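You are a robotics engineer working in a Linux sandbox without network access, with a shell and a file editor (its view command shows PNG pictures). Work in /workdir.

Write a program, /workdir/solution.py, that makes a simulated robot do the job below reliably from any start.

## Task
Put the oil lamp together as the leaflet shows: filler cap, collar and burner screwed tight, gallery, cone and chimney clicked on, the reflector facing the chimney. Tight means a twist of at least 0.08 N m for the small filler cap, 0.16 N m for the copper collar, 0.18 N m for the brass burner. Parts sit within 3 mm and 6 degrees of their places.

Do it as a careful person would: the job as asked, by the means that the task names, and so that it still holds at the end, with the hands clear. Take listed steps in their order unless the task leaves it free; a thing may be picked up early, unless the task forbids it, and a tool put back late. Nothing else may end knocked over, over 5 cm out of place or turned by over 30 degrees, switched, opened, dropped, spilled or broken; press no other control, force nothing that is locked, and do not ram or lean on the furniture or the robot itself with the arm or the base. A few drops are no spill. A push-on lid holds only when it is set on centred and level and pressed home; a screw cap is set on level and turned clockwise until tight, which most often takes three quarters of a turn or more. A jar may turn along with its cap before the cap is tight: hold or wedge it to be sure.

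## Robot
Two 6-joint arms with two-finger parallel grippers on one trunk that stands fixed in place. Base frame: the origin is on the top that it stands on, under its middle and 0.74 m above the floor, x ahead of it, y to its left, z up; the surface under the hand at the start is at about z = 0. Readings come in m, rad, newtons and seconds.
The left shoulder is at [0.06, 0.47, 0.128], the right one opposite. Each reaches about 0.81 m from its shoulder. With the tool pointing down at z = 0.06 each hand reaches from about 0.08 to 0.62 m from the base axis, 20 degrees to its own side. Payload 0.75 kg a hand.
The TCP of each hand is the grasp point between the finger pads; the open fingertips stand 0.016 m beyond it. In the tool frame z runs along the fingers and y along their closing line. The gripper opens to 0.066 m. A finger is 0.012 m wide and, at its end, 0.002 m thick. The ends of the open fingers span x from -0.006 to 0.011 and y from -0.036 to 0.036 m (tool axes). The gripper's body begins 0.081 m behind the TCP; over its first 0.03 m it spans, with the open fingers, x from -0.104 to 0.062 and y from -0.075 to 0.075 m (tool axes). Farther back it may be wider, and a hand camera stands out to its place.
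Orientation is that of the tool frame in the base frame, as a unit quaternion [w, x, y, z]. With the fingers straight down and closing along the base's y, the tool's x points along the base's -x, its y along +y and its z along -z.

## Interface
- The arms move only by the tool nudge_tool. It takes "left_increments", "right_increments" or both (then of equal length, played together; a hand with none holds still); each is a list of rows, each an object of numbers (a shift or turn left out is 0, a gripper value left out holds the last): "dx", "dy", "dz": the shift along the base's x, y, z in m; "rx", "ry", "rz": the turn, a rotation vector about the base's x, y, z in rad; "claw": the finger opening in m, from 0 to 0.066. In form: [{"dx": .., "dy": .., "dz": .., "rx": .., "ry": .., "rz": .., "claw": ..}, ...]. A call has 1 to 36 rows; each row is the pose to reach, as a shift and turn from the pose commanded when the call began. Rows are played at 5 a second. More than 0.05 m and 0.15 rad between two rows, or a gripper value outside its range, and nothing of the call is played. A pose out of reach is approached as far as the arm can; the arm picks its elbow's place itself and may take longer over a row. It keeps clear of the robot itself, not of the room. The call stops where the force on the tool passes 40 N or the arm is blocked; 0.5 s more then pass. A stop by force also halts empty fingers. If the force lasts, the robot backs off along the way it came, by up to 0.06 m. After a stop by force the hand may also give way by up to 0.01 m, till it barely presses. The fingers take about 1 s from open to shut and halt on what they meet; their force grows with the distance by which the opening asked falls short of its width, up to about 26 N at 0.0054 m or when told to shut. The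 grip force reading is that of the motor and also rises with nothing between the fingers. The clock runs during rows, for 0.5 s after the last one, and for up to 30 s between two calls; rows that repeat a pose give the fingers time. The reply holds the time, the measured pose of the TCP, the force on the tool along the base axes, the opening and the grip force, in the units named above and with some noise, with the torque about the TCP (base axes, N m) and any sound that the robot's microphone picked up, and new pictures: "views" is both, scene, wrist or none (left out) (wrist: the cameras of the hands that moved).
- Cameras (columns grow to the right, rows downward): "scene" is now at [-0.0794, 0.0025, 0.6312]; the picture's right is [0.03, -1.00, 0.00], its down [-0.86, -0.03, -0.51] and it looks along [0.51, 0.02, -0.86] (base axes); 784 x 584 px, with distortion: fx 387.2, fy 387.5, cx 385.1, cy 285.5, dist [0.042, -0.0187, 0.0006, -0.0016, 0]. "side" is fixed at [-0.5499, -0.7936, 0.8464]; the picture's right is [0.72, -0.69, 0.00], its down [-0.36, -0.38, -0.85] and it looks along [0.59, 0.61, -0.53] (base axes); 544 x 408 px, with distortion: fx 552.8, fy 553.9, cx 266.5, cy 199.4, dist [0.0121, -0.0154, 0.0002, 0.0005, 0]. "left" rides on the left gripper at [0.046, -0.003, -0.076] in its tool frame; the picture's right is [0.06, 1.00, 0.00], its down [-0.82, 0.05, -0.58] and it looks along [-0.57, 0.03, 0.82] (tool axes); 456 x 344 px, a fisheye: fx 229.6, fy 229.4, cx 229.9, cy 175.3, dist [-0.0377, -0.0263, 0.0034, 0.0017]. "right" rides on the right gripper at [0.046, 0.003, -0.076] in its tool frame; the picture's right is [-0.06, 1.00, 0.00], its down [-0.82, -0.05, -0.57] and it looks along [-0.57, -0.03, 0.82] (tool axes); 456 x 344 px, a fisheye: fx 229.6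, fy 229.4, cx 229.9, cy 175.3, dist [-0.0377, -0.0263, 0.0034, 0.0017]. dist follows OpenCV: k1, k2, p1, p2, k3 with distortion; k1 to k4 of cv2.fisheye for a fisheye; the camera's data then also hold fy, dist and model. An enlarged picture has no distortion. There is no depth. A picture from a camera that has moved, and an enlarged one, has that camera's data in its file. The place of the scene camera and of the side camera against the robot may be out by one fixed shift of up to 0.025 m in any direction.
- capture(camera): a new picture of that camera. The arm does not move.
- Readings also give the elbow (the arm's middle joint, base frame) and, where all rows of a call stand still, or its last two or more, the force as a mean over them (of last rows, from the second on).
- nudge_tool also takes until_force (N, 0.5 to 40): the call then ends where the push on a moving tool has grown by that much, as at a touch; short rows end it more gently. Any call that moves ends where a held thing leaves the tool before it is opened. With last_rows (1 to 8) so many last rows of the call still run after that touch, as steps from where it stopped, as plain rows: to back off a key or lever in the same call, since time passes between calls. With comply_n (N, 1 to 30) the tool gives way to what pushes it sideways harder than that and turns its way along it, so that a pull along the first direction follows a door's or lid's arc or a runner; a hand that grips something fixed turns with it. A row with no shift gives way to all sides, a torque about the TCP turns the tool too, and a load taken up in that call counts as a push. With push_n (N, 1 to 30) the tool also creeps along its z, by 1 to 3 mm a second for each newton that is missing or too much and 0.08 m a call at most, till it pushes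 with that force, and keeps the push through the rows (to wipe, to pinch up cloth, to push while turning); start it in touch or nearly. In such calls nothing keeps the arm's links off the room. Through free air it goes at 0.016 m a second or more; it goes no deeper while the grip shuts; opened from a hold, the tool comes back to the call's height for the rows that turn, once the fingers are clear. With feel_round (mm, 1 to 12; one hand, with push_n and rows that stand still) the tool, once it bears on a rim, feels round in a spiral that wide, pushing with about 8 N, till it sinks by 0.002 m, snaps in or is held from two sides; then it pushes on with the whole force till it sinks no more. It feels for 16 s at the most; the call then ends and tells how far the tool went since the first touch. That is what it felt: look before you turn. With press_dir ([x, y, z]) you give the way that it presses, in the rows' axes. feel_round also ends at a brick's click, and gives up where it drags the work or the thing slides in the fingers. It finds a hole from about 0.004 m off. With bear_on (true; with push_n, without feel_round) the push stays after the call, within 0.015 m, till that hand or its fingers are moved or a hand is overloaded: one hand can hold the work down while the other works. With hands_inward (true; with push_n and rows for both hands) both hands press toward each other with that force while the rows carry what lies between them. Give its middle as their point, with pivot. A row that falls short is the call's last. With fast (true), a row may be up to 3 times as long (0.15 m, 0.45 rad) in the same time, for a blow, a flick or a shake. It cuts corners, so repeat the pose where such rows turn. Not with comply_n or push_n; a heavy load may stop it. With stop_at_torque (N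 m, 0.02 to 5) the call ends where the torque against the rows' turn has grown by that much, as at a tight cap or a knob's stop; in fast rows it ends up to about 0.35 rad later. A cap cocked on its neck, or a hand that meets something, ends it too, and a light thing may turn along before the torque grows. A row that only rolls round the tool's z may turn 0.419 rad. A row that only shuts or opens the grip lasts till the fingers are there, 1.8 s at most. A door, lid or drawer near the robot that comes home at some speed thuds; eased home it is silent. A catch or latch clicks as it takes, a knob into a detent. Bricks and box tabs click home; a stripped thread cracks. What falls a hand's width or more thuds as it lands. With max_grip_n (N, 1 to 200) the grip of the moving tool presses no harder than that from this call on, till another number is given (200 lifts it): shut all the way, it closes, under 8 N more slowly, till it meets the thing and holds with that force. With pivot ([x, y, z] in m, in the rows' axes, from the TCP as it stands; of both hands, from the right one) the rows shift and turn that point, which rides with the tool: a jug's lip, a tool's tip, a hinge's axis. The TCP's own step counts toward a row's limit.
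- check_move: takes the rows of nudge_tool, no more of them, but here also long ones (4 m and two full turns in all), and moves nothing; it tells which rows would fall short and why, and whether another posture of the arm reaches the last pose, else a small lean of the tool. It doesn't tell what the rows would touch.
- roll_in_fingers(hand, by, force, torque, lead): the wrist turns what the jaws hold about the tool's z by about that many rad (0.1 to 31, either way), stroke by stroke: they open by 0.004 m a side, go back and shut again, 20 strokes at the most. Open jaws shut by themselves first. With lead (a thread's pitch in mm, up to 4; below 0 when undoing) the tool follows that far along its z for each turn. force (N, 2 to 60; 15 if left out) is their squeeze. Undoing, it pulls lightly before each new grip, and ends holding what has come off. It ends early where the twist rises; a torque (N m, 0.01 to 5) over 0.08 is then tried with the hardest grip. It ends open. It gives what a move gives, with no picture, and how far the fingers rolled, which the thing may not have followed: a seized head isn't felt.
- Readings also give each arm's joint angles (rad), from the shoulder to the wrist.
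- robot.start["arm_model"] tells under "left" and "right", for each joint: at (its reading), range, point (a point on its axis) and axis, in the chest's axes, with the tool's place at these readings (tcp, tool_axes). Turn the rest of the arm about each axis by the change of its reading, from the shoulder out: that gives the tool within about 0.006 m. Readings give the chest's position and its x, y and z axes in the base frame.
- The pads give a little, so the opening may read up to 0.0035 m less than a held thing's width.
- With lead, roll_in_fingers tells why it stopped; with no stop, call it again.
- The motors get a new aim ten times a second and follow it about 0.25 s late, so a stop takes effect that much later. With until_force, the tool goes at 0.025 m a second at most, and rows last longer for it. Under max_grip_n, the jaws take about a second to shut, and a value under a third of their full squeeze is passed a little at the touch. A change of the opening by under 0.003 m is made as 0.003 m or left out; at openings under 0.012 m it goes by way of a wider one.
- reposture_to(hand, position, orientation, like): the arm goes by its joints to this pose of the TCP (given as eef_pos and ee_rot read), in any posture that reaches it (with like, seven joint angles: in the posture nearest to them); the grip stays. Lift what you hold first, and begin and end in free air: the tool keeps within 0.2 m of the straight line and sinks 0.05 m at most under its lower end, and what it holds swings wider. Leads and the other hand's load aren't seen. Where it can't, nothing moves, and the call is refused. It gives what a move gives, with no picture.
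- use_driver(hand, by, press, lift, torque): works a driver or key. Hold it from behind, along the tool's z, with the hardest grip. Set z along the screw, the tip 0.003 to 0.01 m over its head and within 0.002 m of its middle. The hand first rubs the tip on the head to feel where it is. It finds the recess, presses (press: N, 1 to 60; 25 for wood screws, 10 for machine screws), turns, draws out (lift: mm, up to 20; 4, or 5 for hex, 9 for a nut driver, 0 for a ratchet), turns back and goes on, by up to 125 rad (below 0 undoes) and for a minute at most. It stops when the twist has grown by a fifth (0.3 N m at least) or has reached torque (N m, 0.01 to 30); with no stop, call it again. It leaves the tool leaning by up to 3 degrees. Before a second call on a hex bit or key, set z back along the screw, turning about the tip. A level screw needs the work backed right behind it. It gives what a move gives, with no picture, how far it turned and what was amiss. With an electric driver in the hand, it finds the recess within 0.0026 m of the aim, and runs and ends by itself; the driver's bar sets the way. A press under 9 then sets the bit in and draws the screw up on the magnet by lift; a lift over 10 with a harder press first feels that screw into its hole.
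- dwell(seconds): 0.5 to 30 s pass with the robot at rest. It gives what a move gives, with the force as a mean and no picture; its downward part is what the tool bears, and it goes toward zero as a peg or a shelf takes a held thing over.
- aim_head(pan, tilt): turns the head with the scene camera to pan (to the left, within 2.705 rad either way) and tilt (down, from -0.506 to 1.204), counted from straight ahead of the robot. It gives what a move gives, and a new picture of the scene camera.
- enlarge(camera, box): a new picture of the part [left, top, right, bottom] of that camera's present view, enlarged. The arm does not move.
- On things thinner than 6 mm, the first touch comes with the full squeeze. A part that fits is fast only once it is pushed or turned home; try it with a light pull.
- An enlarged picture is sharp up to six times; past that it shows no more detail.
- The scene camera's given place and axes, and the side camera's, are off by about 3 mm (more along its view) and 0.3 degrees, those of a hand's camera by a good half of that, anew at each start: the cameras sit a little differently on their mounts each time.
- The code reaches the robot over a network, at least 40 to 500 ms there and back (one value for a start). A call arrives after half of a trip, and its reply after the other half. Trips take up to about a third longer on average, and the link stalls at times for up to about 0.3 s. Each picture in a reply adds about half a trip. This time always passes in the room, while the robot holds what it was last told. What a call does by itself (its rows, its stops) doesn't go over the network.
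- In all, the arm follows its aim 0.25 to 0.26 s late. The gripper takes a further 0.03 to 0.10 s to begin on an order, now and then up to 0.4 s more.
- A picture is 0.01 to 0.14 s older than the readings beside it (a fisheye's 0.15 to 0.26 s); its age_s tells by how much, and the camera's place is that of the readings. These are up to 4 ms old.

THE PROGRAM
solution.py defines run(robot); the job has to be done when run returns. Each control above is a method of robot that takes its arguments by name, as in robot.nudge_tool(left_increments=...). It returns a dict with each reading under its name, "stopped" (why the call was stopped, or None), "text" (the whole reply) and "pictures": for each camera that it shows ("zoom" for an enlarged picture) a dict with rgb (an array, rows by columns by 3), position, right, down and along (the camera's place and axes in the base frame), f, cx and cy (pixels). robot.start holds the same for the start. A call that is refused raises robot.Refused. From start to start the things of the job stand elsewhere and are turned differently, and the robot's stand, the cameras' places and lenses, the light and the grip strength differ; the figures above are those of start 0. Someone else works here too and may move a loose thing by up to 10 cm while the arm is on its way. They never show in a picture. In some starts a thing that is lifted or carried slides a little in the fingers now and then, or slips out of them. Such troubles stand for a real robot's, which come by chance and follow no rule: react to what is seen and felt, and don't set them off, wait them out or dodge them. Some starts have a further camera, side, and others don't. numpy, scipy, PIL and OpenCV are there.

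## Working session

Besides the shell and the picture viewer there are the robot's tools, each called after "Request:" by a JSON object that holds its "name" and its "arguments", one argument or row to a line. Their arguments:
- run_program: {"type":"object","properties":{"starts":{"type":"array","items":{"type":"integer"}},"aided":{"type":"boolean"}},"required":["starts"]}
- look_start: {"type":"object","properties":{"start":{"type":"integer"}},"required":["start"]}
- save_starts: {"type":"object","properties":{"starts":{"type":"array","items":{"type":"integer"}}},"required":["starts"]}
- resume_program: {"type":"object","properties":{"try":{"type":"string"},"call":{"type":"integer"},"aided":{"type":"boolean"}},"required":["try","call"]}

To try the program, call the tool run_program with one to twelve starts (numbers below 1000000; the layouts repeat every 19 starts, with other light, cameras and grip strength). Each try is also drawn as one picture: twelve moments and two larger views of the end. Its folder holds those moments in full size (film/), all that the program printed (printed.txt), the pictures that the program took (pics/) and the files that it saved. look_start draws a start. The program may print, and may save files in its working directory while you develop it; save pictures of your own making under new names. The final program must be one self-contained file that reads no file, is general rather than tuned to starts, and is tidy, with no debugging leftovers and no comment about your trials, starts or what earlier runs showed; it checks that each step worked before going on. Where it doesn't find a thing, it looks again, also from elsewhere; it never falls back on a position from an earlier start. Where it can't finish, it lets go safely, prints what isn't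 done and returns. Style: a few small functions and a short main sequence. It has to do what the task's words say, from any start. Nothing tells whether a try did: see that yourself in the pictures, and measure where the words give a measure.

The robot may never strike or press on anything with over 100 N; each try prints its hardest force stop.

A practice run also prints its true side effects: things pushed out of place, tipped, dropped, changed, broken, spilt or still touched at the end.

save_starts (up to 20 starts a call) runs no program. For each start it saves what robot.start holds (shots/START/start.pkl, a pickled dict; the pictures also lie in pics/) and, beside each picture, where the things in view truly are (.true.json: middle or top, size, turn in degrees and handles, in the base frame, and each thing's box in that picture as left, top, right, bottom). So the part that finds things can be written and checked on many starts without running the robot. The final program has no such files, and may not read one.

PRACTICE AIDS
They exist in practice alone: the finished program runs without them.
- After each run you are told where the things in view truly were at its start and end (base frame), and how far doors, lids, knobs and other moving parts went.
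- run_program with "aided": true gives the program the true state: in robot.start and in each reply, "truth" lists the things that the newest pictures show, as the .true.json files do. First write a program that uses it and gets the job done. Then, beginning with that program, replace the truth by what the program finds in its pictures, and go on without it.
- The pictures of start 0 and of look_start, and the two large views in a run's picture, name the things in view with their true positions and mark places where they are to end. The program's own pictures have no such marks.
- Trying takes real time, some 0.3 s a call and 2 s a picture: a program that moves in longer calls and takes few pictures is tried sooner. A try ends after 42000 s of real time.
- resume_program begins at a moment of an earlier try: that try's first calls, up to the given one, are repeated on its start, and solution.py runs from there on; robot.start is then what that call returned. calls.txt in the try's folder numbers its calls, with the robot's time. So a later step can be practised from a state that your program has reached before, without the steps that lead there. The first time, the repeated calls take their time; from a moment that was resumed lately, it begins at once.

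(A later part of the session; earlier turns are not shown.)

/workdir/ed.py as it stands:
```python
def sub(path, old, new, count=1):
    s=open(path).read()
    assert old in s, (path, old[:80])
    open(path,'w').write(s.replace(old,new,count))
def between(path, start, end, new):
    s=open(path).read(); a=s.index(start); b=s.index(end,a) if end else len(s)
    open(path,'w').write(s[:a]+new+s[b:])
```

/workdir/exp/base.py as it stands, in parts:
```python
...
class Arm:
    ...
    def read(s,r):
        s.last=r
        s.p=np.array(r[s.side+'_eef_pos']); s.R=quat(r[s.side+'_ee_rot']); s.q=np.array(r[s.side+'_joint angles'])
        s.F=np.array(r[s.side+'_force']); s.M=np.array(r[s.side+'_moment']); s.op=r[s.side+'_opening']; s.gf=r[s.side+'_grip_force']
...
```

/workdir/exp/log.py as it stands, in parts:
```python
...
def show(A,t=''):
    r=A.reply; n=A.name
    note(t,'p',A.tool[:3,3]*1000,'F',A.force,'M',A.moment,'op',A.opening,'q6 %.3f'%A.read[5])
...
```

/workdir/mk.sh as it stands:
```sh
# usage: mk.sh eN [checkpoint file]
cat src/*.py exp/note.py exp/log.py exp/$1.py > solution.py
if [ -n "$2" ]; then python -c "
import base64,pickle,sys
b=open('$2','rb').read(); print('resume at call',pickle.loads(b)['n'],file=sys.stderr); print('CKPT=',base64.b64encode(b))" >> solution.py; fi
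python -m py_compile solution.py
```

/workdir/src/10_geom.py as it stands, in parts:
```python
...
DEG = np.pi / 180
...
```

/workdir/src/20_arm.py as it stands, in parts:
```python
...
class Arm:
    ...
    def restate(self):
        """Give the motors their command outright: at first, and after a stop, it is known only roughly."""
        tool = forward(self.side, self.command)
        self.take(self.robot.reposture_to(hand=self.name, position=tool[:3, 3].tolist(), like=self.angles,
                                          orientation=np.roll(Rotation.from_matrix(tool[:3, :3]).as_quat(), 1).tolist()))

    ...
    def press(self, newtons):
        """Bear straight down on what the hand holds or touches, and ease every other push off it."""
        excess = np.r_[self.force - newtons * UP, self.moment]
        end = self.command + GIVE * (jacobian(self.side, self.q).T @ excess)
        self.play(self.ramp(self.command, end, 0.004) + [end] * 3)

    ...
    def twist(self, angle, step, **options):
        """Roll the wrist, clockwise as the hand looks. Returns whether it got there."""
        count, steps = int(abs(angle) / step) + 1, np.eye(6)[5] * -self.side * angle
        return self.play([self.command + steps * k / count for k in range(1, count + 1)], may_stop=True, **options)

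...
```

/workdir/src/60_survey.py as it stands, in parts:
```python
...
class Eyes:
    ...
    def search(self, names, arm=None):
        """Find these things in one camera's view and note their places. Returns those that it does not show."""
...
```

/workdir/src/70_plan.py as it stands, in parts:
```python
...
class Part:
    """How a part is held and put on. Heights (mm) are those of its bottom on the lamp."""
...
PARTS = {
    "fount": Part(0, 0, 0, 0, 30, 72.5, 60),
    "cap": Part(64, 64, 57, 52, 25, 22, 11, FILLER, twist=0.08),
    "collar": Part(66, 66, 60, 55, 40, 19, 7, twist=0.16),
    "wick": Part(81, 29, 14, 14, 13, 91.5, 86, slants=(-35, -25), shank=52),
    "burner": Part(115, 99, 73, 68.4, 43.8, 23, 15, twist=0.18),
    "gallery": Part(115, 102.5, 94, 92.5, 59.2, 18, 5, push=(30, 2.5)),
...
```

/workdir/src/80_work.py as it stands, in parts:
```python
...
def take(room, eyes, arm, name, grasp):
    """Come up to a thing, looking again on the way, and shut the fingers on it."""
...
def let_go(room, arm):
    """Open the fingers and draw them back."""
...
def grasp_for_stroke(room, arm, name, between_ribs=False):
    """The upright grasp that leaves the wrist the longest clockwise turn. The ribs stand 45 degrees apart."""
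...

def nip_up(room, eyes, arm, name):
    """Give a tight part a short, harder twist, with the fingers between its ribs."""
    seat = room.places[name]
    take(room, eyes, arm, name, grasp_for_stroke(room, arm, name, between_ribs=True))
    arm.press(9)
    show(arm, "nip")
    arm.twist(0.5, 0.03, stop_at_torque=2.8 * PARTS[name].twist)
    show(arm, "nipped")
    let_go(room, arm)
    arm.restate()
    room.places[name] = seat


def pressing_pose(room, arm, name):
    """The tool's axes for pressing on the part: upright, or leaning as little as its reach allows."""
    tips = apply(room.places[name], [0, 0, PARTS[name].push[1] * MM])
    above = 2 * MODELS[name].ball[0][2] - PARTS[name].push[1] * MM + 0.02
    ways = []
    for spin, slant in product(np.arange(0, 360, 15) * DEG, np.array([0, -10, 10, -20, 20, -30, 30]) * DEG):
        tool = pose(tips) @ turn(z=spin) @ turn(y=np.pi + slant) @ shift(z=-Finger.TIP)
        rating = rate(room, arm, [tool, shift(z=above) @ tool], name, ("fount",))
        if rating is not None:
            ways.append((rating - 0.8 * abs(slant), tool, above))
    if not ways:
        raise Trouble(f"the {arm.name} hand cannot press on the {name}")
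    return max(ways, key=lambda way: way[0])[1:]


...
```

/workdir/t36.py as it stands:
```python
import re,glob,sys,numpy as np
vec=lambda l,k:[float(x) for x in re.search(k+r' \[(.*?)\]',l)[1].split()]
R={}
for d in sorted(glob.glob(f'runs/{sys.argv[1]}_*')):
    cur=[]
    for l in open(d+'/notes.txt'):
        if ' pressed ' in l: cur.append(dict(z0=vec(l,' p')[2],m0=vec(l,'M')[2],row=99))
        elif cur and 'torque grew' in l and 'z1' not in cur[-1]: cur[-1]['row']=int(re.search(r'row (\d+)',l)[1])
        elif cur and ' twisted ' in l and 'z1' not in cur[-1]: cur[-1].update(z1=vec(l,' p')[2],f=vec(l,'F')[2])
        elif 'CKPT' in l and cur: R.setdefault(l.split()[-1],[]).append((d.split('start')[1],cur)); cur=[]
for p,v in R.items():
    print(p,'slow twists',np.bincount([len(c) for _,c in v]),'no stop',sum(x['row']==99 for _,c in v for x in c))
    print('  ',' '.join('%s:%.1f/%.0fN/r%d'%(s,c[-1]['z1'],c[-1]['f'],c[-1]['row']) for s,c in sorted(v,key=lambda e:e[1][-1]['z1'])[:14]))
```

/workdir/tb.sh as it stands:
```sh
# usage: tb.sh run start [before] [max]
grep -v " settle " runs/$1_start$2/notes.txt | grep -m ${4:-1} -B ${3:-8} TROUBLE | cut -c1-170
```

Request:
{"name": "run_program", "arguments": {
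  "starts": [225,234,229,236],
  "aided": true
}}

```text
start 225: the program ran to its end; ended at 1141 s after 579 calls; force stops 0; side effects: none; picture: runs/073_start225/film.png
truly, at the start (base frame, m): lamp fount middle [0.195, -0.048, 0.033], turned -44.0 degrees; lamp wick middle [0.292, 0.394, 0.056], turned -123.0 degrees; tin reflector middle [0.246, 0.335, 0.097], turned -123.0 degrees; small filler cap middle [0.005, 0.293, 0.01], turned -122.0 degrees; copper collar middle [0.242, 0.198, 0.013], turned 140.0 degrees; brass burner middle [0.366, 0.067, 0.017], turned 141.0 degrees; pronged gallery middle [0.385, -0.219, 0.007], turned 115.0 degrees; flame cone middle [0.05, 0.168, 0.016], turned 131.0 degrees; glass chimney middle [0.132, -0.272, 0.034], turned -157.0 degrees; leaflet middle [0.537, 0.055, 0.133], turned -88.0 degrees; wick holder middle [0.267, 0.355, 0.023], turned -123.0 degrees
truly, at the end (base frame, m): lamp fount middle [0.187, -0.033, 0.033], turned -54.0 degrees; lamp wick middle [0.183, -0.036, 0.064], turned -83.0 degrees; tin reflector middle [0.246, 0.335, 0.097], turned -123.0 degrees; small filler cap middle [0.142, -0.004, 0.062], turned -98.0 degrees; copper collar middle [0.183, -0.036, 0.068], turned 125.0 degrees; brass burner middle [0.18, -0.031, 0.086], turned 130.0 degrees; pronged gallery middle [0.385, -0.219, 0.007], turned 115.0 degrees; flame cone middle [0.05, 0.168, 0.016], turned 131.0 degrees; glass chimney middle [0.132, -0.272, 0.034], turned -157.0 degrees; wick holder middle [0.266, 0.355, 0.023], turned -123.0 degrees; leaflet middle [0.43, -0.731, 0.133], turned 0.0 degrees
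burner nips 5(f0) 0(f0) 1(f0) 0(f1)
The lamp is put together.

start 234: the program ran to its end; ended at 1509 s after 609 calls; force stops 0; side effects: none; picture: runs/073_start234/film.png
truly, at the start (base frame, m): lamp fount middle [0.233, 0.065, 0.033], turned 15.0 degrees; lamp wick middle [0.346, 0.35, 0.056], turned -96.0 degrees; tin reflector middle [0.332, 0.277, 0.097], turned -96.0 degrees; small filler cap middle [0.084, 0.061, 0.01], turned -68.0 degrees; copper collar middle [0.08, 0.236, 0.013], turned 4.0 degrees; brass burner middle [0.12, -0.168, 0.017], turned -132.0 degrees; pronged gallery middle [0.223, -0.139, 0.007], turned -116.0 degrees; flame cone middle [0.312, -0.082, 0.016], turned 87.0 degrees; glass chimney middle [0.33, -0.318, 0.034], turned -85.0 degrees; wick holder middle [0.341, 0.304, 0.023], turned -96.0 degrees; leaflet middle [0.514, -0.014, 0.133], turned -82.0 degrees
truly, at the end (base frame, m): lamp fount middle [0.224, 0.025, 0.033], turned -47.0 degrees; lamp wick middle [0.221, 0.022, 0.063], turned -6.0 degrees; tin reflector middle [0.331, 0.277, 0.097], turned -96.0 degrees; small filler cap middle [0.176, 0.049, 0.062], turned 152.0 degrees; copper collar middle [0.22, 0.022, 0.068], turned 18.0 degrees; brass burner middle [0.215, 0.02, 0.085], turned -164.0 degrees; pronged gallery middle [0.223, -0.139, 0.007], turned -116.0 degrees; flame cone middle [0.312, -0.082, 0.016], turned 87.0 degrees; glass chimney middle [0.33, -0.318, 0.034], turned -85.0 degrees; wick holder middle [0.341, 0.304, 0.023], turned -96.0 degrees; leaflet middle [0.48, -0.781, 0.133], turned 0.0 degrees
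burner nips 4(f0) 2(f0) 1(f0) 1(f0)
The lamp is put together.

start 229: the program ran to its end; ended at 1285 s after 654 calls; force stops 1, the hardest at 40 N; side effects: none; picture: runs/073_start229/film.png
truly, at the start (base frame, m): lamp fount middle [0.161, 0.088, 0.033], turned -124.0 degrees; lamp wick middle [0.299, 0.33, 0.056], turned -80.0 degrees; tin reflector middle [0.305, 0.256, 0.097], turned -80.0 degrees; small filler cap middle [0.184, 0.238, 0.01], turned 98.0 degrees; copper collar middle [0.231, 0.407, 0.013], turned 95.0 degrees; brass burner middle [0.301, 0.112, 0.017], turned -95.0 degrees; pronged gallery middle [0.312, 0.014, 0.007], turned -3.0 degrees; flame cone middle [0.121, -0.197, 0.016], turned -158.0 degrees; glass chimney middle [0.259, -0.123, 0.034], turned -170.0 degrees; wick holder middle [0.307, 0.285, 0.023], turned -80.0 degrees; leaflet middle [0.492, 0.126, 0.133], turned -94.0 degrees; leaflet middle [0.43, -0.731, 0.133], turned 0.0 degrees
truly, at the end (base frame, m): lamp fount middle [0.189, 0.052, 0.033], turned -76.0 degrees; lamp wick middle [0.184, 0.051, 0.063], turned -119.0 degrees; tin reflector middle [0.305, 0.256, 0.097], turned -80.0 degrees; small filler cap middle [0.159, 0.097, 0.062], turned 42.0 degrees; copper collar middle [0.184, 0.051, 0.068], turned -15.0 degrees; brass burner middle [0.182, 0.046, 0.085], turned -108.0 degrees; pronged gallery middle [0.312, 0.014, 0.007], turned -3.0 degrees; flame cone middle [0.121, -0.197, 0.016], turned -158.0 degrees; glass chimney middle [0.259, -0.123, 0.034], turned -170.0 degrees; leaflet middle [0.43, -0.731, 0.133], turned 0.0 degrees; wick holder middle [0.307, 0.285, 0.023], turned -80.0 degrees
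burner nips 6(f15) 0(f2) 1(f16) 1(f0)
The lamp is put together.

start 236: the program ran to its end; ended at 1239 s after 615 calls; force stops 0; side effects: none; picture: runs/073_start236/film.png
truly, at the start (base frame, m): lamp fount middle [0.295, -0.066, 0.033], turned -74.0 degrees; lamp wick middle [0.289, 0.192, 0.056], turned -84.0 degrees; tin reflector middle [0.29, 0.118, 0.097], turned -84.0 degrees; small filler cap middle [0.183, 0.336, 0.01], turned 61.0 degrees; copper collar middle [0.3, 0.283, 0.013], turned 80.0 degrees; brass burner middle [0.047, -0.118, 0.017], turned 143.0 degrees; pronged gallery middle [0.177, -0.369, 0.007], turned 45.0 degrees; flame cone middle [0.122, -0.157, 0.016], turned 11.0 degrees; glass chimney middle [0.352, -0.343, 0.034], turned -78.0 degrees; leaflet middle [0.566, -0.103, 0.133], turned -98.0 degrees; wick holder middle [0.294, 0.146, 0.023], turned -84.0 degrees
truly, at the end (base frame, m): lamp fount middle [0.185, -0.027, 0.033], turned -37.0 degrees; lamp wick middle [0.183, -0.03, 0.063], turned -26.0 degrees; tin reflector middle [0.288, 0.119, 0.097], turned -83.0 degrees; small filler cap middle [0.134, -0.012, 0.062], turned 25.0 degrees; copper collar middle [0.183, -0.031, 0.068], turned -57.0 degrees; brass burner middle [0.18, -0.036, 0.085], turned -121.0 degrees; pronged gallery middle [0.177, -0.369, 0.007], turned 45.0 degrees; flame cone middle [0.122, -0.157, 0.016], turned 11.0 degrees; glass chimney middle [0.352, -0.343, 0.034], turned -78.0 degrees; leaflet middle [0.48, -0.831, 0.133], turned 0.0 degrees
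burner nips 4(f0) 8(f0) 1(f0) 1(f0)
The lamp is put together.
```

```bash
cd /workdir && for s in 225 234 229 236; do awk '/SEAT burner/{f=1} f' runs/073_start$s/notes.txt | grep -E 'nip|stopped' | sed -E 's/.*row ([0-9]+).*/      stop r\1/' | cut -c1-120; echo; done; n=$(grep -n "force" runs/073_start229/notes.txt | head -1 | cut -d: -f1); sed -n "$((n-22)),$((n+14))p" runs/073_start229/notes.txt | cut -c1-170
```

```text
#522 nip p [186.26 -36.71  90.46] F [1.   2.52 8.54] M [-0.13 -0.06  0.05] op 0.0408 q6 -1.377
      stop r6
#523 nipped p [186.36 -36.71  90.46] F [-0.4 -1.6  1.8] M [ 0.04  0.08 -0.02] op 0.0408 q6 -1.299
#536 nip p [186.05 -36.21  92.03] F [-0.51 -1.07  8.23] M [0.13 0.01 0.06] op 0.0408 q6 -1.292
      stop r4
#537 nipped p [186.08 -36.2   92.06] F [-0.4 -1.1  1.2] M [ 0.05  0.06 -0.01] op 0.0408 q6 -1.278
#550 nip p [185.77 -36.5   91.77] F [0.57 2.35 8.69] M [-0.16  0.12  0.04] op 0.0408 q6 -1.278
      stop r4
#551 nipped p [186.15 -36.41  91.78] F [-1.  -2.   1.1] M [ 0.06  0.07 -0.03] op 0.0408 q6 -1.267
#564 nip p [185.55 -36.95  89.76] F [ 0.72  1.64 14.97] M [-0.12  0.05  0.12] op 0.0408 q6 -1.267
      stop r4
#565 nipped p [185.55 -37.02  89.77] F [-0.3 -1.6  2.3] M [ 0.02  0.04 -0.01] op 0.0408 q6 -1.255

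#548 nip p [217.38  23.82  91.16] F [ 0.29 -1.05  8.9 ] M [0.04 0.04 0.  ] op 0.0406 q6 1.988
      stop r6
#549 nipped p [217.52  23.9   91.16] F [ 0.3 -1.7  4.1] M [-0.06  0.   -0.04] op 0.0406 q6 1.904
#562 nip p [216.11  23.08  91.82] F [ 0.57 -2.    9.27] M [-0.09 -0.04  0.02] op 0.0406 q6 1.899
      stop r4
#563 nipped p [216.24  23.28  91.91] F [ 0.5 -2.6  4.2] M [ 0.03  0.04 -0.01] op 0.0406 q6 1.880
#577 nip p [215.77  24.3   91.07] F [-0.19  1.25  9.8 ] M [0.12 0.09 0.08] op 0.0406 q6 1.881
      stop r4
#578 nipped p [215.96  24.39  91.16] F [0.  0.1 4.1] M [-0.02 -0.02 -0.04] op 0.0406 q6 1.861
#594 nip p [215.66  24.44  91.62] F [ 0.25 -2.41  9.53] M [0.14 0.1  0.02] op 0.0406 q6 1.857
      stop r4
#595 nipped p [215.75  24.57  91.64] F [ 0.8 -2.9  3.6] M [ 0.    0.   -0.04] op 0.0405 q6 1.845

#587 nip p [172.61  45.77  88.31] F [-0.39 -0.29 10.12] M [ 0.1  -0.1   0.15] op 0.0394 q6 2.854
#588 nipped p [173.81  47.01  84.72] F [-1.2  4.1  6.3] M [-0.3  -0.4   0.58] op 0.0398 q6 2.400
#606 nip p [174.2   48.15  90.04] F [-0.94  1.61 11.61] M [-0.17 -0.09  0.07] op 0.0407 q6 2.456
      stop r5
#607 nipped p [174.09  48.41  89.79] F [-1.   1.4  1.1] M [-0.11 -0.06  0.  ] op 0.0409 q6 2.410
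#622 nip p [173.57  48.45  88.66] F [-0.32 -0.72  9.54] M [ 0.02 -0.03  0.15] op 0.0394 q6 2.447
#623 nipped p [175.42  50.31  84.7 ] F [-1.7  2.4  6.4] M [-0.33 -0.26  0.47] op 0.0403 q6 1.990
#639 nip p [177.24  52.57  90.93] F [-1.6   3.47 10.14] M [-0.16 -0.09  0.1 ] op 0.0407 q6 2.115
      stop r4
#640 nipped p [177.07  52.47  90.9 ] F [0.1 2.1 1.4] M [-0.09 -0.08  0.04] op 0.0407 q6 2.089

#555 nip p [186.   -32.86  90.24] F [-0.02 -0.23 10.57] M [0.2  0.06 0.07] op 0.041 q6 -2.553
      stop r6
#556 nipped p [185.97 -32.84  90.17] F [-1.  -1.1  2.5] M [0.18 0.02 0.  ] op 0.041 q6 -2.478
#571 nip p [187.09 -31.53  91.74] F [ 0.08 -0.13 11.05] M [-0.03  0.09  0.07] op 0.0407 q6 -2.478
      stop r8
#572 nipped p [187.1  -31.6   91.77] F [-0.1 -2.   1.8] M [ 0.16  0.06 -0.01] op 0.0407 q6 -2.340
#585 nip p [185.53 -32.81  91.7 ] F [0.75 2.11 8.62] M [-0.02 -0.04  0.  ] op 0.041 q6 -2.347
      stop r4
#586 nipped p [185.5  -32.76  91.64] F [ 0.2 -0.2  0. ] M [ 0.08  0.04 -0.02] op 0.041 q6 -2.327
#600 nip p [186.39 -31.96  87.67] F [ 0.47 -1.38  6.76] M [0.04 0.09 0.05] op 0.0396 q6 -2.325
      stop r4
#601 nipped p [186.38 -31.91  87.67] F [-1.4 -0.7  1. ] M [ 0.1   0.04 -0.03] op 0.0396 q6 -2.311

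#466 twisted p [170.8   44.84  89.57] F [-2.1  2.7  2. ] M [-0.07 -0.35  0.07] op 0.0387 q6 -2.929
#470    T burner [0.178, 0.049, 0.086] 92.0 0 
#470    T fount [0.181, 0.046, 0.033] -41.0 0 
#471 locate burner 0.9009 [-0.51  0.56  1.13 -0.16 -0.29 -5.4 ]
#474 locate burner 0.9048 [ 0.17 -0.38 -0.3  -0.06 -0.04  0.02]
#475    settle [ 0.84 -0.4   1.55]
#476 locate burner 0.9183 [-0.51  0.26 -0.27  0.18  0.06 -0.05]
#477    settle [-0.02 -0.08  1.6 ]
#478 at grasp [ 0.46  0.3  -1.57] [-0.5 -0.6  1. ]
#479 grip burner 0.0429
#481 !! {'stopped': 'stopped in row 19 (left hand): the torque grew by the amount asked; the commanded pose is now the measured 
#481 twisted p [171.1   45.1   90.89] F [-0.2  0.3 -0.6] M [-0.15  0.14 -0.15] op 0.0429 q6 0.585
#485    T burner [0.183, 0.039, 0.085] -46.0 0 
#485    T fount [0.182, 0.046, 0.033] -42.0 0 
#486 locate burner 0.9361 [ 0.05 -0.07  0.41  0.02  0.1   0.26]
#488 locate burner 0.853 [ 0.43 -0.53  0.08 -0.23 -0.27 -0.34]
#489    settle [ 0.27  1.   -1.75]
#490 locate burner 0.8209 [ 0.18  0.11 -0.3  -0.01  0.01  0.39]
#491    settle [-0.4  -0.47 -0.64]
#492 at grasp [0.95 0.35 0.54] [ 0.4 -0.5  1.7]
#493 grip burner 0.0416
#494 pressed p [171.65  44.63  89.01] F [ 0.59 -1.35 10.67] M [ 0.17 -0.03  0.03] op 0.0416 q6 2.939
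#495 !! {'stopped': 'stopped in row 12 (left hand): the force on the tool passed its limit at 40 N (the readings are from after 
#495 twisted p [172.55  45.82  85.76] F [1.2 1.9 1.7] M [-0.2  -0.01 -0.19] op 0.0398 q6 2.639
#499    T burner [0.183, 0.039, 0.085] -50.0 0 
#499    T fount [0.182, 0.047, 0.033] -42.0 0 
#500 locate burner 0.8746 [-0.5  -1.44  3.48 -0.24 -0.07 12.5 ]
#502 locate burner 0.883 [-0.22 -0.06 -0.62  0.02 -0.17  1.08]
#503    settle [0.03 0.16 0.38]
#504 locate burner 0.8169 [ 0.24  0.26  0.31 -0.03  0.09 -0.22]
#505    settle [-0.82  0.67 -0.37]
#506 at grasp [ 0.3  -0.93 -0.45] [ 0.5 -0.3  2.1]
#507 grip burner 0.0416
#508 pressed p [172.23  46.    88.24] F [ 0.54 -0.92 13.16] M [0.09 0.   0.01] op 0.0416 q6 2.873
#509 !! {'stopped': 'stopped in row 19 (left hand): the torque grew by the amount asked; the commanded pose is now the measured 
#509 twisted p [174.04  48.06  83.79] F [-0.9  1.9  1.8] M [-0.16 -0.08  0.  ] op 0.0387 q6 2.409
#513    T burner [0.183, 0.038, 0.085] -58.0 0 
```

```bash
cd /workdir && cat > e1.py <<'EOF'
from ed import *
between('src/80_work.py','def nip_up(','def pressing_pose(','''def nip_up(room, eyes, arm, name):
    """Give a tight part short, harder twists, with the fingers between its ribs, till it goes no further."""
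    seat = room.places[name]
    for _ in range(3):
        take(room, eyes, arm, name, grasp_for_stroke(room, arm, name, between_ribs=True))
        arm.press(10)
        show(arm, "nip")
        start = arm.read[5]
        arm.twist(0.26, 0.03, stop_at_torque=2.8 * PARTS[name].twist)
        went = abs(arm.read[5] - start)
        show(arm, "nipped")
        let_go(room, arm)
        arm.restate()
        room.places[name] = seat
        if went < 3 * DEG:
            return


''')
sub('src/70_plan.py','Part(115, 99, 73, 68.4, 43.8, 23, 15,','Part(115, 99, 73, 68.4, 43.8, 25.5, 15,')
EOF
python e1.py; sh mk.sh e20; grep -n -A42 '^def work_place' src/70_plan.py | cut -c1-170; grep -n -A16 '^def way_to_put' src/70_plan.py | cut -c1-170; cat t24.py
```

```text
232:def work_place(room):
233-    """A place for the fount that both hands reach, with room round it and its bracket to the front left.
234-
235-    Returns it with the height at which the fount gets there.
236-    """
237-    here, places = room.places["fount"], []
238-    swing = wrap(heading(here) + 35 * DEG)
239-    swing *= abs(swing) > 15 * DEG
240-    footprint = disc(70) + disc(45) + disc(15) + [(-13, 79), (13, 79)]
241-    foot = np.array([(x * MM, y * MM, z) for x, y in footprint for z in (0.005, 0.03)])
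242-    things = room.things("fount") + room.robot_parts([])
243-    tall = [(room.model(name), room.places[name]) for name in ("leaflet", "reflector") if name in room.places]
244-    for x, y in [here[:2, 3], *product(np.arange(0.15, 0.37, 0.01), np.arange(-0.1, 0.1, 0.01))]:
245-        reach = np.hypot(x - 0.06, abs(y) + 0.47)
246-        if reach < 0.57:
247-            way = [standing(*(here[:2, 3] + k * ([x, y] - here[:2, 3])), heading(here) - k * swing)
248-                   for k in np.linspace(0.1, 1, 10)]
249-            points = np.array([apply(frame, foot) for frame in way])
250-            low, high = (np.min([model.distance(apply(inv(frame), points + rise * UP)).min(1) for model, frame in things], 0)
251-                         for rise in (0, 0.042))
252-            axis, over_cap = [[x, y, z] for z in (0.1, 0.16, 0.22)], apply(way[-1] @ FILLER, [[0, 0, 0.16]])
253-            air, cap_air = (min([model.distance(apply(inv(frame), points), 0.2).min() for model, frame in bodies], default=1)
254-                            for points, bodies in ((axis, tall), (over_cap, things)))
255-            cost = (size([x, y] - here[:2, 3]) + 10 * max(reach - 0.52, 0) + 8 * max(0.035 - low[-1], 0)
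256-                    + 6 * max(0.15 - air, 0) + 12 * max(0.11 - cap_air, 0)
257-                    + 0.12 * (low.min() < 0.008) + 10 * (min(high.min(), low[-1]) < 0.008))
258-            places.append((cost, way[-1], 0.006 if low.min() >= 0.008 else 0.05))
259-    note("work place", min(places, key=lambda place: place[0])[0])
260-    return min(places, key=lambda place: place[0])[1:]
131:def way_to_put(room, arm, name, grasp, first_spin=0):
132-    """The best turn of the part about its axis for putting it on the lamp with this grasp, and its rating."""
133-    part, lamp, ways = PARTS[name], room.places["fount"], []
134-    from_above = name not in SLANTED and slant_of(grasp) < 0.6
135-    for spin in (0,) if name == "reflector" else np.arange(first_spin, 360, 20) * DEG:
136-        tools = [lamp @ part.at(height) @ turn(z=spin) @ grasp for height in (part.top + HOVER / MM, part.rest - 1.5)]
137-        rating = rate(room, arm, tools + [tools[1] @ BACK_OFF], name, ("fount",) if from_above else ())
138-        if rating is not None:
139-            ways.append((rating, spin))
140-    return max(ways, default=None)
141-
142-
143-def gap_between_hands(name, first, second):
144-    swept = hand(PARTS[name].width * MM - 0.003, spare_opening(name))
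145-    return min(swept.distance(apply(inv(one) @ other, swept.skin)).min() for one, other in ((first, second), (second, first)))
146-
147-
from dv import *
import dv,sys,time
dv.note=lambda *a:None
BASE=[layout(s).places for s in range(19)]
def synth(seed):
    rng=np.random.default_rng(seed); room=layout(0)
    def gap(n,f,items): return min([m.distance(apply(inv(p)@f,MODELS[n].skin),1).min() for m,p in items]+[MODELS[n].distance(apply(inv(f)@p,m.skin),1).min() for m,p in items],default=1)
    while 1:
        room.places={}; a=rng.integers(19)
        for n in ['leaflet','fount','holder','chimney','cap','collar','burner','gallery','cone']:
            for _ in range(60):
                s=a if n in('leaflet','fount') else rng.integers(19); b=BASE[s][n]
                xy=(np.array(TR[s][n]['centre'][:2]) if n=='chimney' else b[:2,3])+rng.normal(0,.012 if n=='leaflet' else .025,2)
                f=standing(*xy,heading(b)+rng.normal(0,.08) if n in('leaflet','holder') else rng.uniform(-3.14,3.14))@(LAID_OUT['chimney'][0] if n=='chimney' else np.eye(4))
                r=np.hypot(xy[0]-.06,abs(xy[1])-.47)
                if (n=='leaflet' or .16<r<.56) and gap(n,f,room.things())>.029 and gap(n,f,room.robot_parts([]))>.015: room.places[n]=f; break
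            else: break
        else: break
    room.places.update({p:room.places['holder']@IN_HOLDER[p] for p in IN_HOLDER}); return room,rng
def dry(room,rng):
    eyes=Eyes(room); f0=room.places['fount']; g,h=work_place(room); res=[]; bad=False
    if not (size(change(g,f0)[:2])<.012 and abs(change(g,f0)[5])<10*DEG):
        for r,arm,grasp in ways_to_pick(room,'fount'):
            way=[changed(f0,change(g,f0)*k)@grasp for k in np.linspace(0,1,8)]
            if rate(room,arm,way+[way[-1]@BACK_OFF],'fount',()) is not None: break
        else: res.append('FOUNT-NONE')
    room.places['fount']=g
    gp=min(m.distance(apply(inv(p)@g,room.lamp.skin)).min() for m,p in room.things('fount')+room.robot_parts([]))
    for n in ORDER:
        p=plan(room,n); tag=''; part=PARTS[n]
        if not p:
            try: room.places[n]=way_to_move(room,n)[2]; p=plan(room,n); tag='M'
            except Trouble: tag='NONE%d'%len(ways_to_pick(room,n))
        if p:
            arm,grasp=p; t=room.places[n]@grasp; c=room.clearance(arm,comfort(arm,[t,t@BACK_OFF])[0],(n,),spare_opening(n),table=False).min()
            w=way_to_put(room,arm,n,grasp); tag+=arm.name[0]+'%d'%round(slant_of(grasp)/DEG)+('' if w else 'H')+('(%d)'%(c*1e3) if c<.006 else '')+('R' if n=='reflector' and grasp[2,3]>.12 else '')
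        room.places.pop(n); room.in_holder.discard(n); g=room.places['fount']
        if p and w:
            arm.read=inverse(arm.side,g@part.at(part.top+25)@turn(z=w[1])@grasp); arm.opening=part.width*MM; arm.load=n,inv(grasp)
            try: post_lookouts(room,eyes,arm,False)
            except Trouble: tag+='-NONEWATCH'
            arm.load=None; arm.take(room.robot.last)
        room.places[n]=g@part.at(part.rest); arm=room.nearer(room.places[n][:3,3])
        if part.push:
            try: pressing_pose(room,arm,n)
            except Trouble: tag+='-NONEPRESS'
        if part.twist:
            q=inverse(arm.side,room.places[n]@grasp_for_stroke(room,arm,n)); qs=np.tile(q,(24,1)); qs[:,5]=np.linspace(-3,3,24)
            c=room.clearance(arm,qs,(n,'fount'),spare_opening(n)).min()
            if c<0: tag+='-NONESPIN%d'%(c*1e3)
        room.places.pop(n); room.lamp=room.lamp.joined(MODELS[n],part.at(part.seat))
        if part.twist: room.places['fount']=g@turn(z=-rng.uniform(0,9)*DEG)
        res.append(n[:3]+':'+tag)
    return f"{f0[:2,3]}->{g[:2,3]} {h} gap {gp*1e3:.0f} "+' '.join(res)
if __name__=='__main__':
    for seed in range(int(sys.argv[1]),int(sys.argv[2])):
        print(seed,dry(*(synth(seed) if seed>=19 else (layout(seed),np.random.default_rng(0)))),flush=True)
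```

Request:
{"name": "run_program", "arguments": {
  "starts": [229,237,240,241,242,243,244,245],
  "aided": true
}}

```text
start 229: the program ran to its end; ended at 1764 s after 891 calls; force stops 0; side effects: none; picture: runs/074_start229/film.png
truly, at the start (base frame, m): lamp fount middle [0.161, 0.088, 0.033], turned -124.0 degrees; lamp wick middle [0.299, 0.33, 0.056], turned -80.0 degrees; tin reflector middle [0.305, 0.256, 0.097], turned -80.0 degrees; small filler cap middle [0.184, 0.238, 0.01], turned 98.0 degrees; copper collar middle [0.231, 0.407, 0.013], turned 95.0 degrees; brass burner middle [0.301, 0.112, 0.017], turned -95.0 degrees; pronged gallery middle [0.312, 0.014, 0.007], turned -3.0 degrees; flame cone middle [0.121, -0.197, 0.016], turned -158.0 degrees; glass chimney middle [0.259, -0.123, 0.034], turned -170.0 degrees; wick holder middle [0.307, 0.285, 0.023], turned -80.0 degrees; leaflet middle [0.492, 0.126, 0.133], turned -94.0 degrees; leaflet middle [0.43, -0.731, 0.133], turned 0.0 degrees
truly, at the end (base frame, m): lamp fount middle [0.182, 0.049, 0.033], turned -34.0 degrees; lamp wick middle [0.18, 0.045, 0.063], turned -76.0 degrees; tin reflector middle [0.216, 0.098, 0.106], turned -34.0 degrees; small filler cap middle [0.131, 0.061, 0.062], turned 85.0 degrees; copper collar middle [0.18, 0.045, 0.068], turned 21.0 degrees; brass burner middle [0.181, 0.039, 0.085], turned -75.0 degrees; pronged gallery middle [0.18, 0.045, 0.099], turned -36.0 degrees; flame cone middle [0.18, 0.045, 0.111], turned -166.0 degrees; glass chimney middle [0.18, 0.045, 0.17], turned -29.0 degrees; leaflet middle [0.43, -0.731, 0.133], turned 0.0 degrees; wick holder middle [0.308, 0.285, 0.023], turned -80.0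 degrees
The lamp is put together.

start 237: the program ran to its end; ended at 1774 s after 759 calls; force stops 0; side effects: none; picture: runs/074_start237/film.png
truly, at the start (base frame, m): lamp fount middle [0.334, 0.103, 0.033], turned -48.0 degrees; lamp wick middle [0.39, 0.365, 0.056], turned -73.0 degrees; tin reflector middle [0.404, 0.292, 0.097], turned -73.0 degrees; small filler cap middle [0.112, 0.175, 0.01], turned -64.0 degrees; copper collar middle [0.079, 0.264, 0.013], turned -71.0 degrees; brass burner middle [0.391, -0.109, 0.017], turned 27.0 degrees; pronged gallery middle [0.22, -0.064, 0.007], turned 153.0 degrees; flame cone middle [0.246, -0.17, 0.016], turned -2.0 degrees; glass chimney middle [0.358, -0.26, 0.034], turned 124.0 degrees; wick holder middle [0.403, 0.321, 0.023], turned -73.0 degrees; leaflet middle [0.602, -0.006, 0.133], turned -96.0 degrees
truly, at the end (base frame, m): lamp fount middle [0.16, 0.05, 0.033], turned -56.0 degrees; lamp wick middle [0.156, 0.048, 0.064], turned -18.0 degrees; tin reflector middle [0.211, 0.083, 0.106], turned -56.0 degrees; small filler cap middle [0.117, 0.081, 0.062], turned -79.0 degrees; copper collar middle [0.156, 0.047, 0.068], turned -69.0 degrees; brass burner middle [0.16, 0.053, 0.085], turned 59.0 degrees; pronged gallery middle [0.156, 0.047, 0.099], turned 156.0 degrees; flame cone middle [0.156, 0.047, 0.111], turned 15.0 degrees; glass chimney middle [0.156, 0.047, 0.17], turned -37.0 degrees; wick holder middle [0.402, 0.32, 0.023], turned -73.0 degrees; leaflet middle [0.53, -0.731, 0.133], turned 0.0 degrees
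cone: the cone is not where it was
The lamp is put together.

start 240: the program ran to its end; ended at 1977 s after 889 calls; force stops 0; side effects: none; picture: runs/074_start240/film.png
truly, at the start (base frame, m): lamp fount middle [0.376, 0.021, 0.033], turned -15.0 degrees; lamp wick middle [0.3, 0.31, 0.056], turned -106.0 degrees; tin reflector middle [0.274, 0.241, 0.097], turned -106.0 degrees; small filler cap middle [0.076, 0.019, 0.01], turned 25.0 degrees; copper collar middle [0.214, 0.048, 0.013], turned 63.0 degrees; brass burner middle [0.415, -0.297, 0.017], turned -86.0 degrees; pronged gallery middle [0.237, -0.217, 0.007], turned -64.0 degrees; flame cone middle [0.149, -0.163, 0.016], turned -12.0 degrees; glass chimney middle [0.419, -0.138, 0.034], turned 166.0 degrees; wick holder middle [0.288, 0.266, 0.023], turned -106.0 degrees; leaflet middle [0.639, -0.023, 0.133], turned -93.0 degrees
truly, at the end (base frame, m): lamp fount middle [0.325, 0.017, 0.033], turned -36.0 degrees; lamp wick middle [0.322, 0.013, 0.063], turned -14.0 degrees; tin reflector middle [0.361, 0.066, 0.106], turned -36.0 degrees; small filler cap middle [0.273, 0.032, 0.062], turned -23.0 degrees; copper collar middle [0.322, 0.014, 0.068], turned 36.0 degrees; brass burner middle [0.324, 0.008, 0.085], turned -73.0 degrees; pronged gallery middle [0.322, 0.014, 0.099], turned -84.0 degrees; flame cone middle [0.322, 0.014, 0.111], turned -111.0 degrees; glass chimney middle [0.322, 0.014, 0.17], turned -44.0 degrees; wick holder middle [0.287, 0.266, 0.023], turned -106.0 degrees
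The lamp is put together.

start 241: the program ran to its end; ended at 1628 s after 801 calls; force stops 0; side effects: none; picture: runs/074_start241/film.png
truly, at the start (base frame, m): lamp fount middle [0.147, -0.036, 0.033], turned -83.0 degrees; lamp wick middle [0.224, 0.311, 0.056], turned -91.0 degrees; tin reflector middle [0.216, 0.237, 0.097], turned -91.0 degrees; small filler cap middle [0.17, 0.147, 0.01], turned 13.0 degrees; copper collar middle [0.345, 0.082, 0.013], turned 59.0 degrees; brass burner middle [0.294, -0.029, 0.017], turned -127.0 degrees; pronged gallery middle [0.302, -0.113, 0.007], turned 0.0 degrees; flame cone middle [0.072, -0.179, 0.016], turned 106.0 degrees; glass chimney middle [0.166, -0.271, 0.034], turned 179.0 degrees; leaflet middle [0.51, -0.072, 0.133], turned -95.0 degrees; wick holder middle [0.223, 0.265, 0.023], turned -91.0 degrees
truly, at the end (base frame, m): lamp fount middle [0.177, 0.033, 0.033], turned -41.0 degrees; lamp wick middle [0.174, 0.03, 0.064], turned -81.0 degrees; tin reflector middle [0.217, 0.078, 0.106], turned -41.0 degrees; small filler cap middle [0.127, 0.051, 0.062], turned 14.0 degrees; copper collar middle [0.174, 0.029, 0.068], turned 37.0 degrees; brass burner middle [0.177, 0.024, 0.085], turned -66.0 degrees; pronged gallery middle [0.174, 0.029, 0.099], turned 20.0 degrees; flame cone middle [0.174, 0.029, 0.111], turned 89.0 degrees; glass chimney middle [0.174, 0.029, 0.17], turned -19.0 degrees; wick holder middle [0.222, 0.265, 0.023], turned -91.0 degrees; leaflet middle [0.43, -0.831, 0.133], turned 0.0 degrees
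The lamp is put together.

start 242: the program ran to its end; ended at 1889 s after 964 calls; force stops 0; side effects: none; picture: runs/074_start242/film.png
truly, at the start (base frame, m): lamp fount middle [0.341, 0.011, 0.033], turned 149.0 degrees; lamp wick middle [0.4, 0.285, 0.056], turned -85.0 degrees; tin reflector middle [0.399, 0.211, 0.097], turned -85.0 degrees; small filler cap middle [0.192, 0.297, 0.01], turned -101.0 degrees; copper collar middle [0.284, 0.232, 0.013], turned -150.0 degrees; brass burner middle [0.404, -0.285, 0.017], turned 169.0 degrees; pronged gallery middle [0.189, -0.065, 0.007], turned -76.0 degrees; flame cone middle [0.439, -0.21, 0.016], turned -143.0 degrees; glass chimney middle [0.254, -0.311, 0.034], turned 93.0 degrees; wick holder middle [0.404, 0.239, 0.023], turned -85.0 degrees; leaflet middle [0.617, -0.011, 0.133], turned -90.0 degrees
truly, at the end (base frame, m): lamp fount middle [0.307, 0.009, 0.033], turned -43.0 degrees; lamp wick middle [0.304, 0.006, 0.063], turned -59.0 degrees; tin reflector middle [0.349, 0.053, 0.106], turned -43.0 degrees; small filler cap middle [0.258, 0.03, 0.062], turned -124.0 degrees; copper collar middle [0.304, 0.006, 0.068], turned -153.0 degrees; brass burner middle [0.299, 0.003, 0.085], turned -156.0 degrees; pronged gallery middle [0.304, 0.006, 0.099], turned 61.0 degrees; flame cone middle [0.304, 0.006, 0.111], turned -8.0 degrees; glass chimney middle [0.304, 0.006, 0.17], turned 179.0 degrees; wick holder middle [0.408, 0.24, 0.023], turned -83.0 degrees
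gallery: the left arm does not reach a pose
The lamp is put together.

start 243: the program ran to its end; ended at 1579 s after 817 calls; force stops 0; side effects: none; picture: runs/074_start243/film.png
truly, at the start (base frame, m): lamp fount middle [0.326, 0.13, 0.033], turned 69.0 degrees; lamp wick middle [0.291, 0.367, 0.056], turned -65.0 degrees; tin reflector middle [0.316, 0.297, 0.097], turned -65.0 degrees; small filler cap middle [0.367, -0.023, 0.01], turned -141.0 degrees; copper collar middle [0.006, 0.235, 0.013], turned 110.0 degrees; brass burner middle [0.28, -0.042, 0.017], turned 76.0 degrees; pronged gallery middle [0.143, -0.205, 0.007], turned -143.0 degrees; flame cone middle [0.293, -0.218, 0.016], turned -70.0 degrees; glass chimney middle [0.394, -0.181, 0.031], turned 35.0 degrees; wick holder middle [0.31, 0.325, 0.023], turned -65.0 degrees; leaflet middle [0.573, 0.029, 0.133], turned -98.0 degrees; leaflet middle [0.48, -0.731, 0.133], turned 0.0 degrees
truly, at the end (base frame, m): lamp fount middle [0.175, 0.049, 0.033], turned -49.0 degrees; lamp wick middle [0.172, 0.046, 0.064], turned -9.0 degrees; tin reflector middle [0.221, 0.088, 0.106], turned -49.0 degrees; small filler cap middle [0.129, 0.075, 0.062], turned -129.0 degrees; copper collar middle [0.172, 0.046, 0.068], turned 141.0 degrees; brass burner middle [0.174, 0.052, 0.085], turned 69.0 degrees; pronged gallery middle [0.172, 0.046, 0.099], turned -133.0 degrees; flame cone middle [0.172, 0.046, 0.111], turned -29.0 degrees; glass chimney middle [0.172, 0.046, 0.17], turned 53.0 degrees; wick holder middle [0.31, 0.324, 0.023], turned -65.0 degrees; leaflet middle [0.48, -0.731, 0.133], turned 0.0 degrees
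The lamp is put together.

start 244: the program ran to its end; ended at 1527 s after 766 calls; force stops 0; side effects: none; picture: runs/074_start244/film.png
truly, at the start (base frame, m): lamp fount middle [0.195, -0.048, 0.033], turned -44.0 degrees; lamp wick middle [0.292, 0.394, 0.056], turned -123.0 degrees; tin reflector middle [0.246, 0.335, 0.097], turned -123.0 degrees; small filler cap middle [0.005, 0.293, 0.01], turned -122.0 degrees; copper collar middle [0.242, 0.198, 0.013], turned 140.0 degrees; brass burner middle [0.366, 0.067, 0.017], turned 141.0 degrees; pronged gallery middle [0.385, -0.219, 0.007], turned 115.0 degrees; flame cone middle [0.05, 0.168, 0.016], turned 131.0 degrees; glass chimney middle [0.132, -0.272, 0.034], turned -157.0 degrees; leaflet middle [0.537, 0.055, 0.133], turned -88.0 degrees; wick holder middle [0.267, 0.355, 0.023], turned -123.0 degrees
truly, at the end (base frame, m): lamp fount middle [0.195, -0.032, 0.033], turned -61.0 degrees; lamp wick middle [0.191, -0.034, 0.064], turned -93.0 degrees; tin reflector middle [0.248, -0.003, 0.106], turned -61.0 degrees; small filler cap middle [0.155, 0.003, 0.062], turned -103.0 degrees; copper collar middle [0.191, -0.034, 0.068], turned 116.0 degrees; brass burner middle [0.189, -0.028, 0.085], turned 113.0 degrees; pronged gallery middle [0.191, -0.034, 0.099], turned 152.0 degrees; flame cone middle [0.191, -0.034, 0.111], turned 130.0 degrees; glass chimney middle [0.191, -0.034, 0.17], turned -39.0 degrees; wick holder middle [0.267, 0.354, 0.023], turned -122.0 degrees; leaflet middle [0.43, -0.731, 0.133], turned 0.0 degrees
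The lamp is put together.

start 245: the program ran to its end; ended at 2159 s after 904 calls; force stops 0; side effects: none; picture: runs/074_start245/film.png
truly, at the start (base frame, m): lamp fount middle [0.28, 0.024, 0.033], turned -75.0 degrees; lamp wick middle [0.307, 0.312, 0.056], turned -77.0 degrees; tin reflector middle [0.317, 0.238, 0.097], turned -77.0 degrees; small filler cap middle [0.515, 0.232, 0.01], turned 41.0 degrees; copper collar middle [0.172, 0.224, 0.013], turned 97.0 degrees; brass burner middle [0.344, -0.126, 0.017], turned 121.0 degrees; pronged gallery middle [0.103, -0.145, 0.007], turned 96.0 degrees; flame cone middle [0.42, -0.084, 0.016], turned 36.0 degrees; glass chimney middle [0.33, -0.263, 0.031], turned -142.0 degrees; wick holder middle [0.318, 0.266, 0.023], turned -77.0 degrees; leaflet middle [0.585, -0.051, 0.133], turned -97.0 degrees
truly, at the end (base frame, m): lamp fount middle [0.247, 0.017, 0.033], turned -53.0 degrees; lamp wick middle [0.243, 0.014, 0.063], turned -9.0 degrees; tin reflector middle [0.296, 0.052, 0.106], turned -53.0 degrees; small filler cap middle [0.202, 0.045, 0.062], turned 50.0 degrees; copper collar middle [0.244, 0.014, 0.068], turned 163.0 degrees; brass burner middle [0.243, 0.02, 0.085], turned 93.0 degrees; pronged gallery middle [0.244, 0.014, 0.099], turned 90.0 degrees; flame cone middle [0.244, 0.014, 0.111], turned 46.0 degrees; glass chimney middle [0.244, 0.014, 0.17], turned -63.0 degrees; wick holder middle [0.317, 0.266, 0.023], turned -77.0 degrees
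collar: the collar is not where it was
The lamp is put together.
```

```bash
cd /workdir && ls runs | tail -3 && cat > t42.py <<'EOF'
import re,glob,sys,numpy as np
for d in sorted(glob.glob(f'runs/{sys.argv[1]}_*')):
    out=[]; row='-'
    for l in open(d+'/notes.txt'):
        if ' nip p' in l: q=float(l.split()[-1]); row='-'; op=l.split()[-3]; z=re.search(r' p \[(.*?)\]',l)[1].split()[2]
        elif 'torque grew' in l: row=re.search(r'row (\d+)',l)[1]
        elif ' nipped ' in l: out.append('%.1fdeg r%s op%s z%s'%(abs(float(l.split()[-1])-q)*57.3,row,op,z))
    print(d[-3:],' | '.join(out))
EOF
python t42.py 074; python t36.py 074; sh tb.sh 074 242 10 1 | cut -c1-170; grep -n -A20 '^def nip_up' src/80_work.py
```

```text
074_start243
074_start244
074_start245
229 6.0deg r7 op0.0407 z93.54 | 1.1deg r4 op0.0407 z92.22
237 3.0deg r5 op0.0407 z91.99
240 5.3deg r6 op0.0406 z92.55 | 0.7deg r4 op0.0406 z95.35
241 4.6deg r6 op0.041 z93.48 | 0.8deg r4 op0.041 z93.34
242 4.3deg r6 op0.0407 z93.27 | 1.7deg r4 op0.0405 z92.3
243 7.8deg r8 op0.0406 z92.55 | 0.8deg r4 op0.0406 z92.67
244 5.0deg r6 op0.0409 z93.47 | 1.2deg r4 op0.0409 z91.89
245 4.6deg r6 op0.0406 z94.35 | 1.2deg r4 op0.0406 z93.16
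cap slow twists [0 8] no stop 0
   242:71.3/0N/r17 237:71.9/5N/r7 229:71.9/3N/r13 243:72.2/3N/r8 240:72.7/1N/r12 244:73.2/3N/r9 245:74.1/2N/r14 241:74.3/1N/r11
collar slow twists [0 7 0 0 1] no stop 3
   245:71.7/1N/r24 229:73.0/1N/r11 244:73.3/3N/r24 242:73.7/5N/r18 243:73.9/-1N/r16 240:74.2/1N/r17 237:74.3/2N/r12 241:74.6/3N/r15
burner slow twists [0 7 1] no stop 0
   229:90.7/0N/r4 240:91.9/-1N/r12 243:92.1/2N/r6 242:92.2/2N/r8 241:92.6/4N/r7 237:92.7/4N/r4 244:93.1/5N/r6 245:93.5/3N/r4
#657   part 0.6921 moved [-0.3   0.05  0.5  -0.32 -0.44 -0.04] on lamp [  0.05   0.62 123.58] 0.6494
#658    lower 111.5 [  0.06  -0.49 109.9 ] [ 1.9 -0.8  1.8]
#663   lamp left 0.8228 [ 0.21 -0.01 -0.16 -0.   -0.03  0.1 ]
#664   lamp right 0.8317 [-1.19  1.08  0.54 -0.59  0.47 -0.27]
#664   part 0.6918 moved [-0.07 -0.15  0.2   0.38 -0.02  0.36] on lamp [  0.01  -0.41 106.44] 0.406
#665    lower 98.7177 [ -0.35  -0.52 100.63] [ 0.1 -0.9  8.1]
#666    lower 91.0 [ 0.17 -0.56 98.84] [-1.   4.5 16.3]
#667   lamp left 0.8095 [-0.18 -0.09  0.34 -0.04  0.16  0.05]
#668   lamp right 0.79 [-1.19  1.02  0.36 -0.55  0.33 -0.24]
#668   part 0.7028 moved [  0.64   0.05  -1.59   0.62 -15.97   0.68] on lamp [ -0.46  -0.36 100.1 ] 16.4028
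#668 TROUBLE gallery the left arm does not reach a pose
297:def nip_up(room, eyes, arm, name):
298-    """Give a tight part short, harder twists, with the fingers between its ribs, till it goes no further."""
299-    seat = room.places[name]
300-    for _ in range(3):
301-        take(room, eyes, arm, name, grasp_for_stroke(room, arm, name, between_ribs=True))
302-        arm.press(10)
303-        show(arm, "nip")
304-        start = arm.read[5]
305-        arm.twist(0.26, 0.03, stop_at_torque=2.8 * PARTS[name].twist)
306-        went = abs(arm.read[5] - start)
307-        show(arm, "nipped")
308-        let_go(room, arm)
309-        arm.restate()
310-        room.places[name] = seat
311-        if went < 3 * DEG:
312-            return
313-
314-
315-def pressing_pose(room, arm, name):
316-    """The tool's axes for pressing on the part: upright, or leaning as little as its reach allows."""
317-    tips = apply(room.places[name], [0, 0, PARTS[name].push[1] * MM])
```

```bash
cd /workdir && python fin.py && cp solution.py hist/075.py && diff hist/060.py hist/075.py
```

```text
unused {'run', '_', '__init__'} debug set()
idle edges {'eye'}
1900 lines; over 120: 22 over 130: []
1153c1153
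<     "burner": Part(115, 99, 73, 68.4, 43.8, 23, 15, twist=0.18),
---
>     "burner": Part(115, 99, 73, 68.4, 43.8, 25.5, 15, twist=0.18),
1607,1608c1607,1608
< def grasp_for_stroke(room, arm, name):
<     """The upright grasp that leaves the wrist the longest clockwise turn."""
---
> def grasp_for_stroke(room, arm, name, between_ribs=False):
>     """The upright grasp that leaves the wrist the longest clockwise turn. The ribs stand 45 degrees apart."""
1610a1611,1612
>     if between_ribs:
>         upright = [(grasp, q) for grasp, q in upright if round(heading(grasp) / DEG) % 45 == 15]
1625a1628,1635
> def twist_tight(arm, name, newtons):
>     """Twist slowly, bearing down so that the fount stays put. Returns whether the torque rose well over what is tight."""
>     arm.press(newtons)
>     backward = max(-float(arm.moment[2]), 0)
>     arm.twist(0.7, 0.03, stop_at_torque=1.75 * PARTS[name].twist + 0.02 + backward)
>     return "torque" in str(arm.reply["stopped"])
> 
> 
1627c1637
<     """Run the part down its thread, then twist it slowly, bearing on it so that the fount stays put."""
---
>     """Run the part down its thread, stroke by stroke, and twist it tight."""
1632,1633c1642
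<             arm.press(last_turns.pop(0))
<             tight = not arm.twist(0.7, 0.03, stop_at_torque=1.5 * PARTS[name].twist + 0.03)
---
>             tight = twist_tight(arm, name, last_turns.pop(0))
1648a1658,1673
> def nip_up(room, eyes, arm, name):
>     """Give a tight part short, harder twists, with the fingers between its ribs, till it goes no further."""
>     seat = room.places[name]
>     for _ in range(3):
>         take(room, eyes, arm, name, grasp_for_stroke(room, arm, name, between_ribs=True))
>         arm.press(10)
>         start = arm.read[5]
>         arm.twist(0.26, 0.03, stop_at_torque=2.8 * PARTS[name].twist)
>         went = abs(arm.read[5] - start)
>         let_go(room, arm)
>         arm.restate()
>         room.places[name] = seat
>         if went < 3 * DEG:
>             return
> 
> 
1794a1820,1821
>         if name == "burner":
>             nip_up(room, eyes, arm, name)
```

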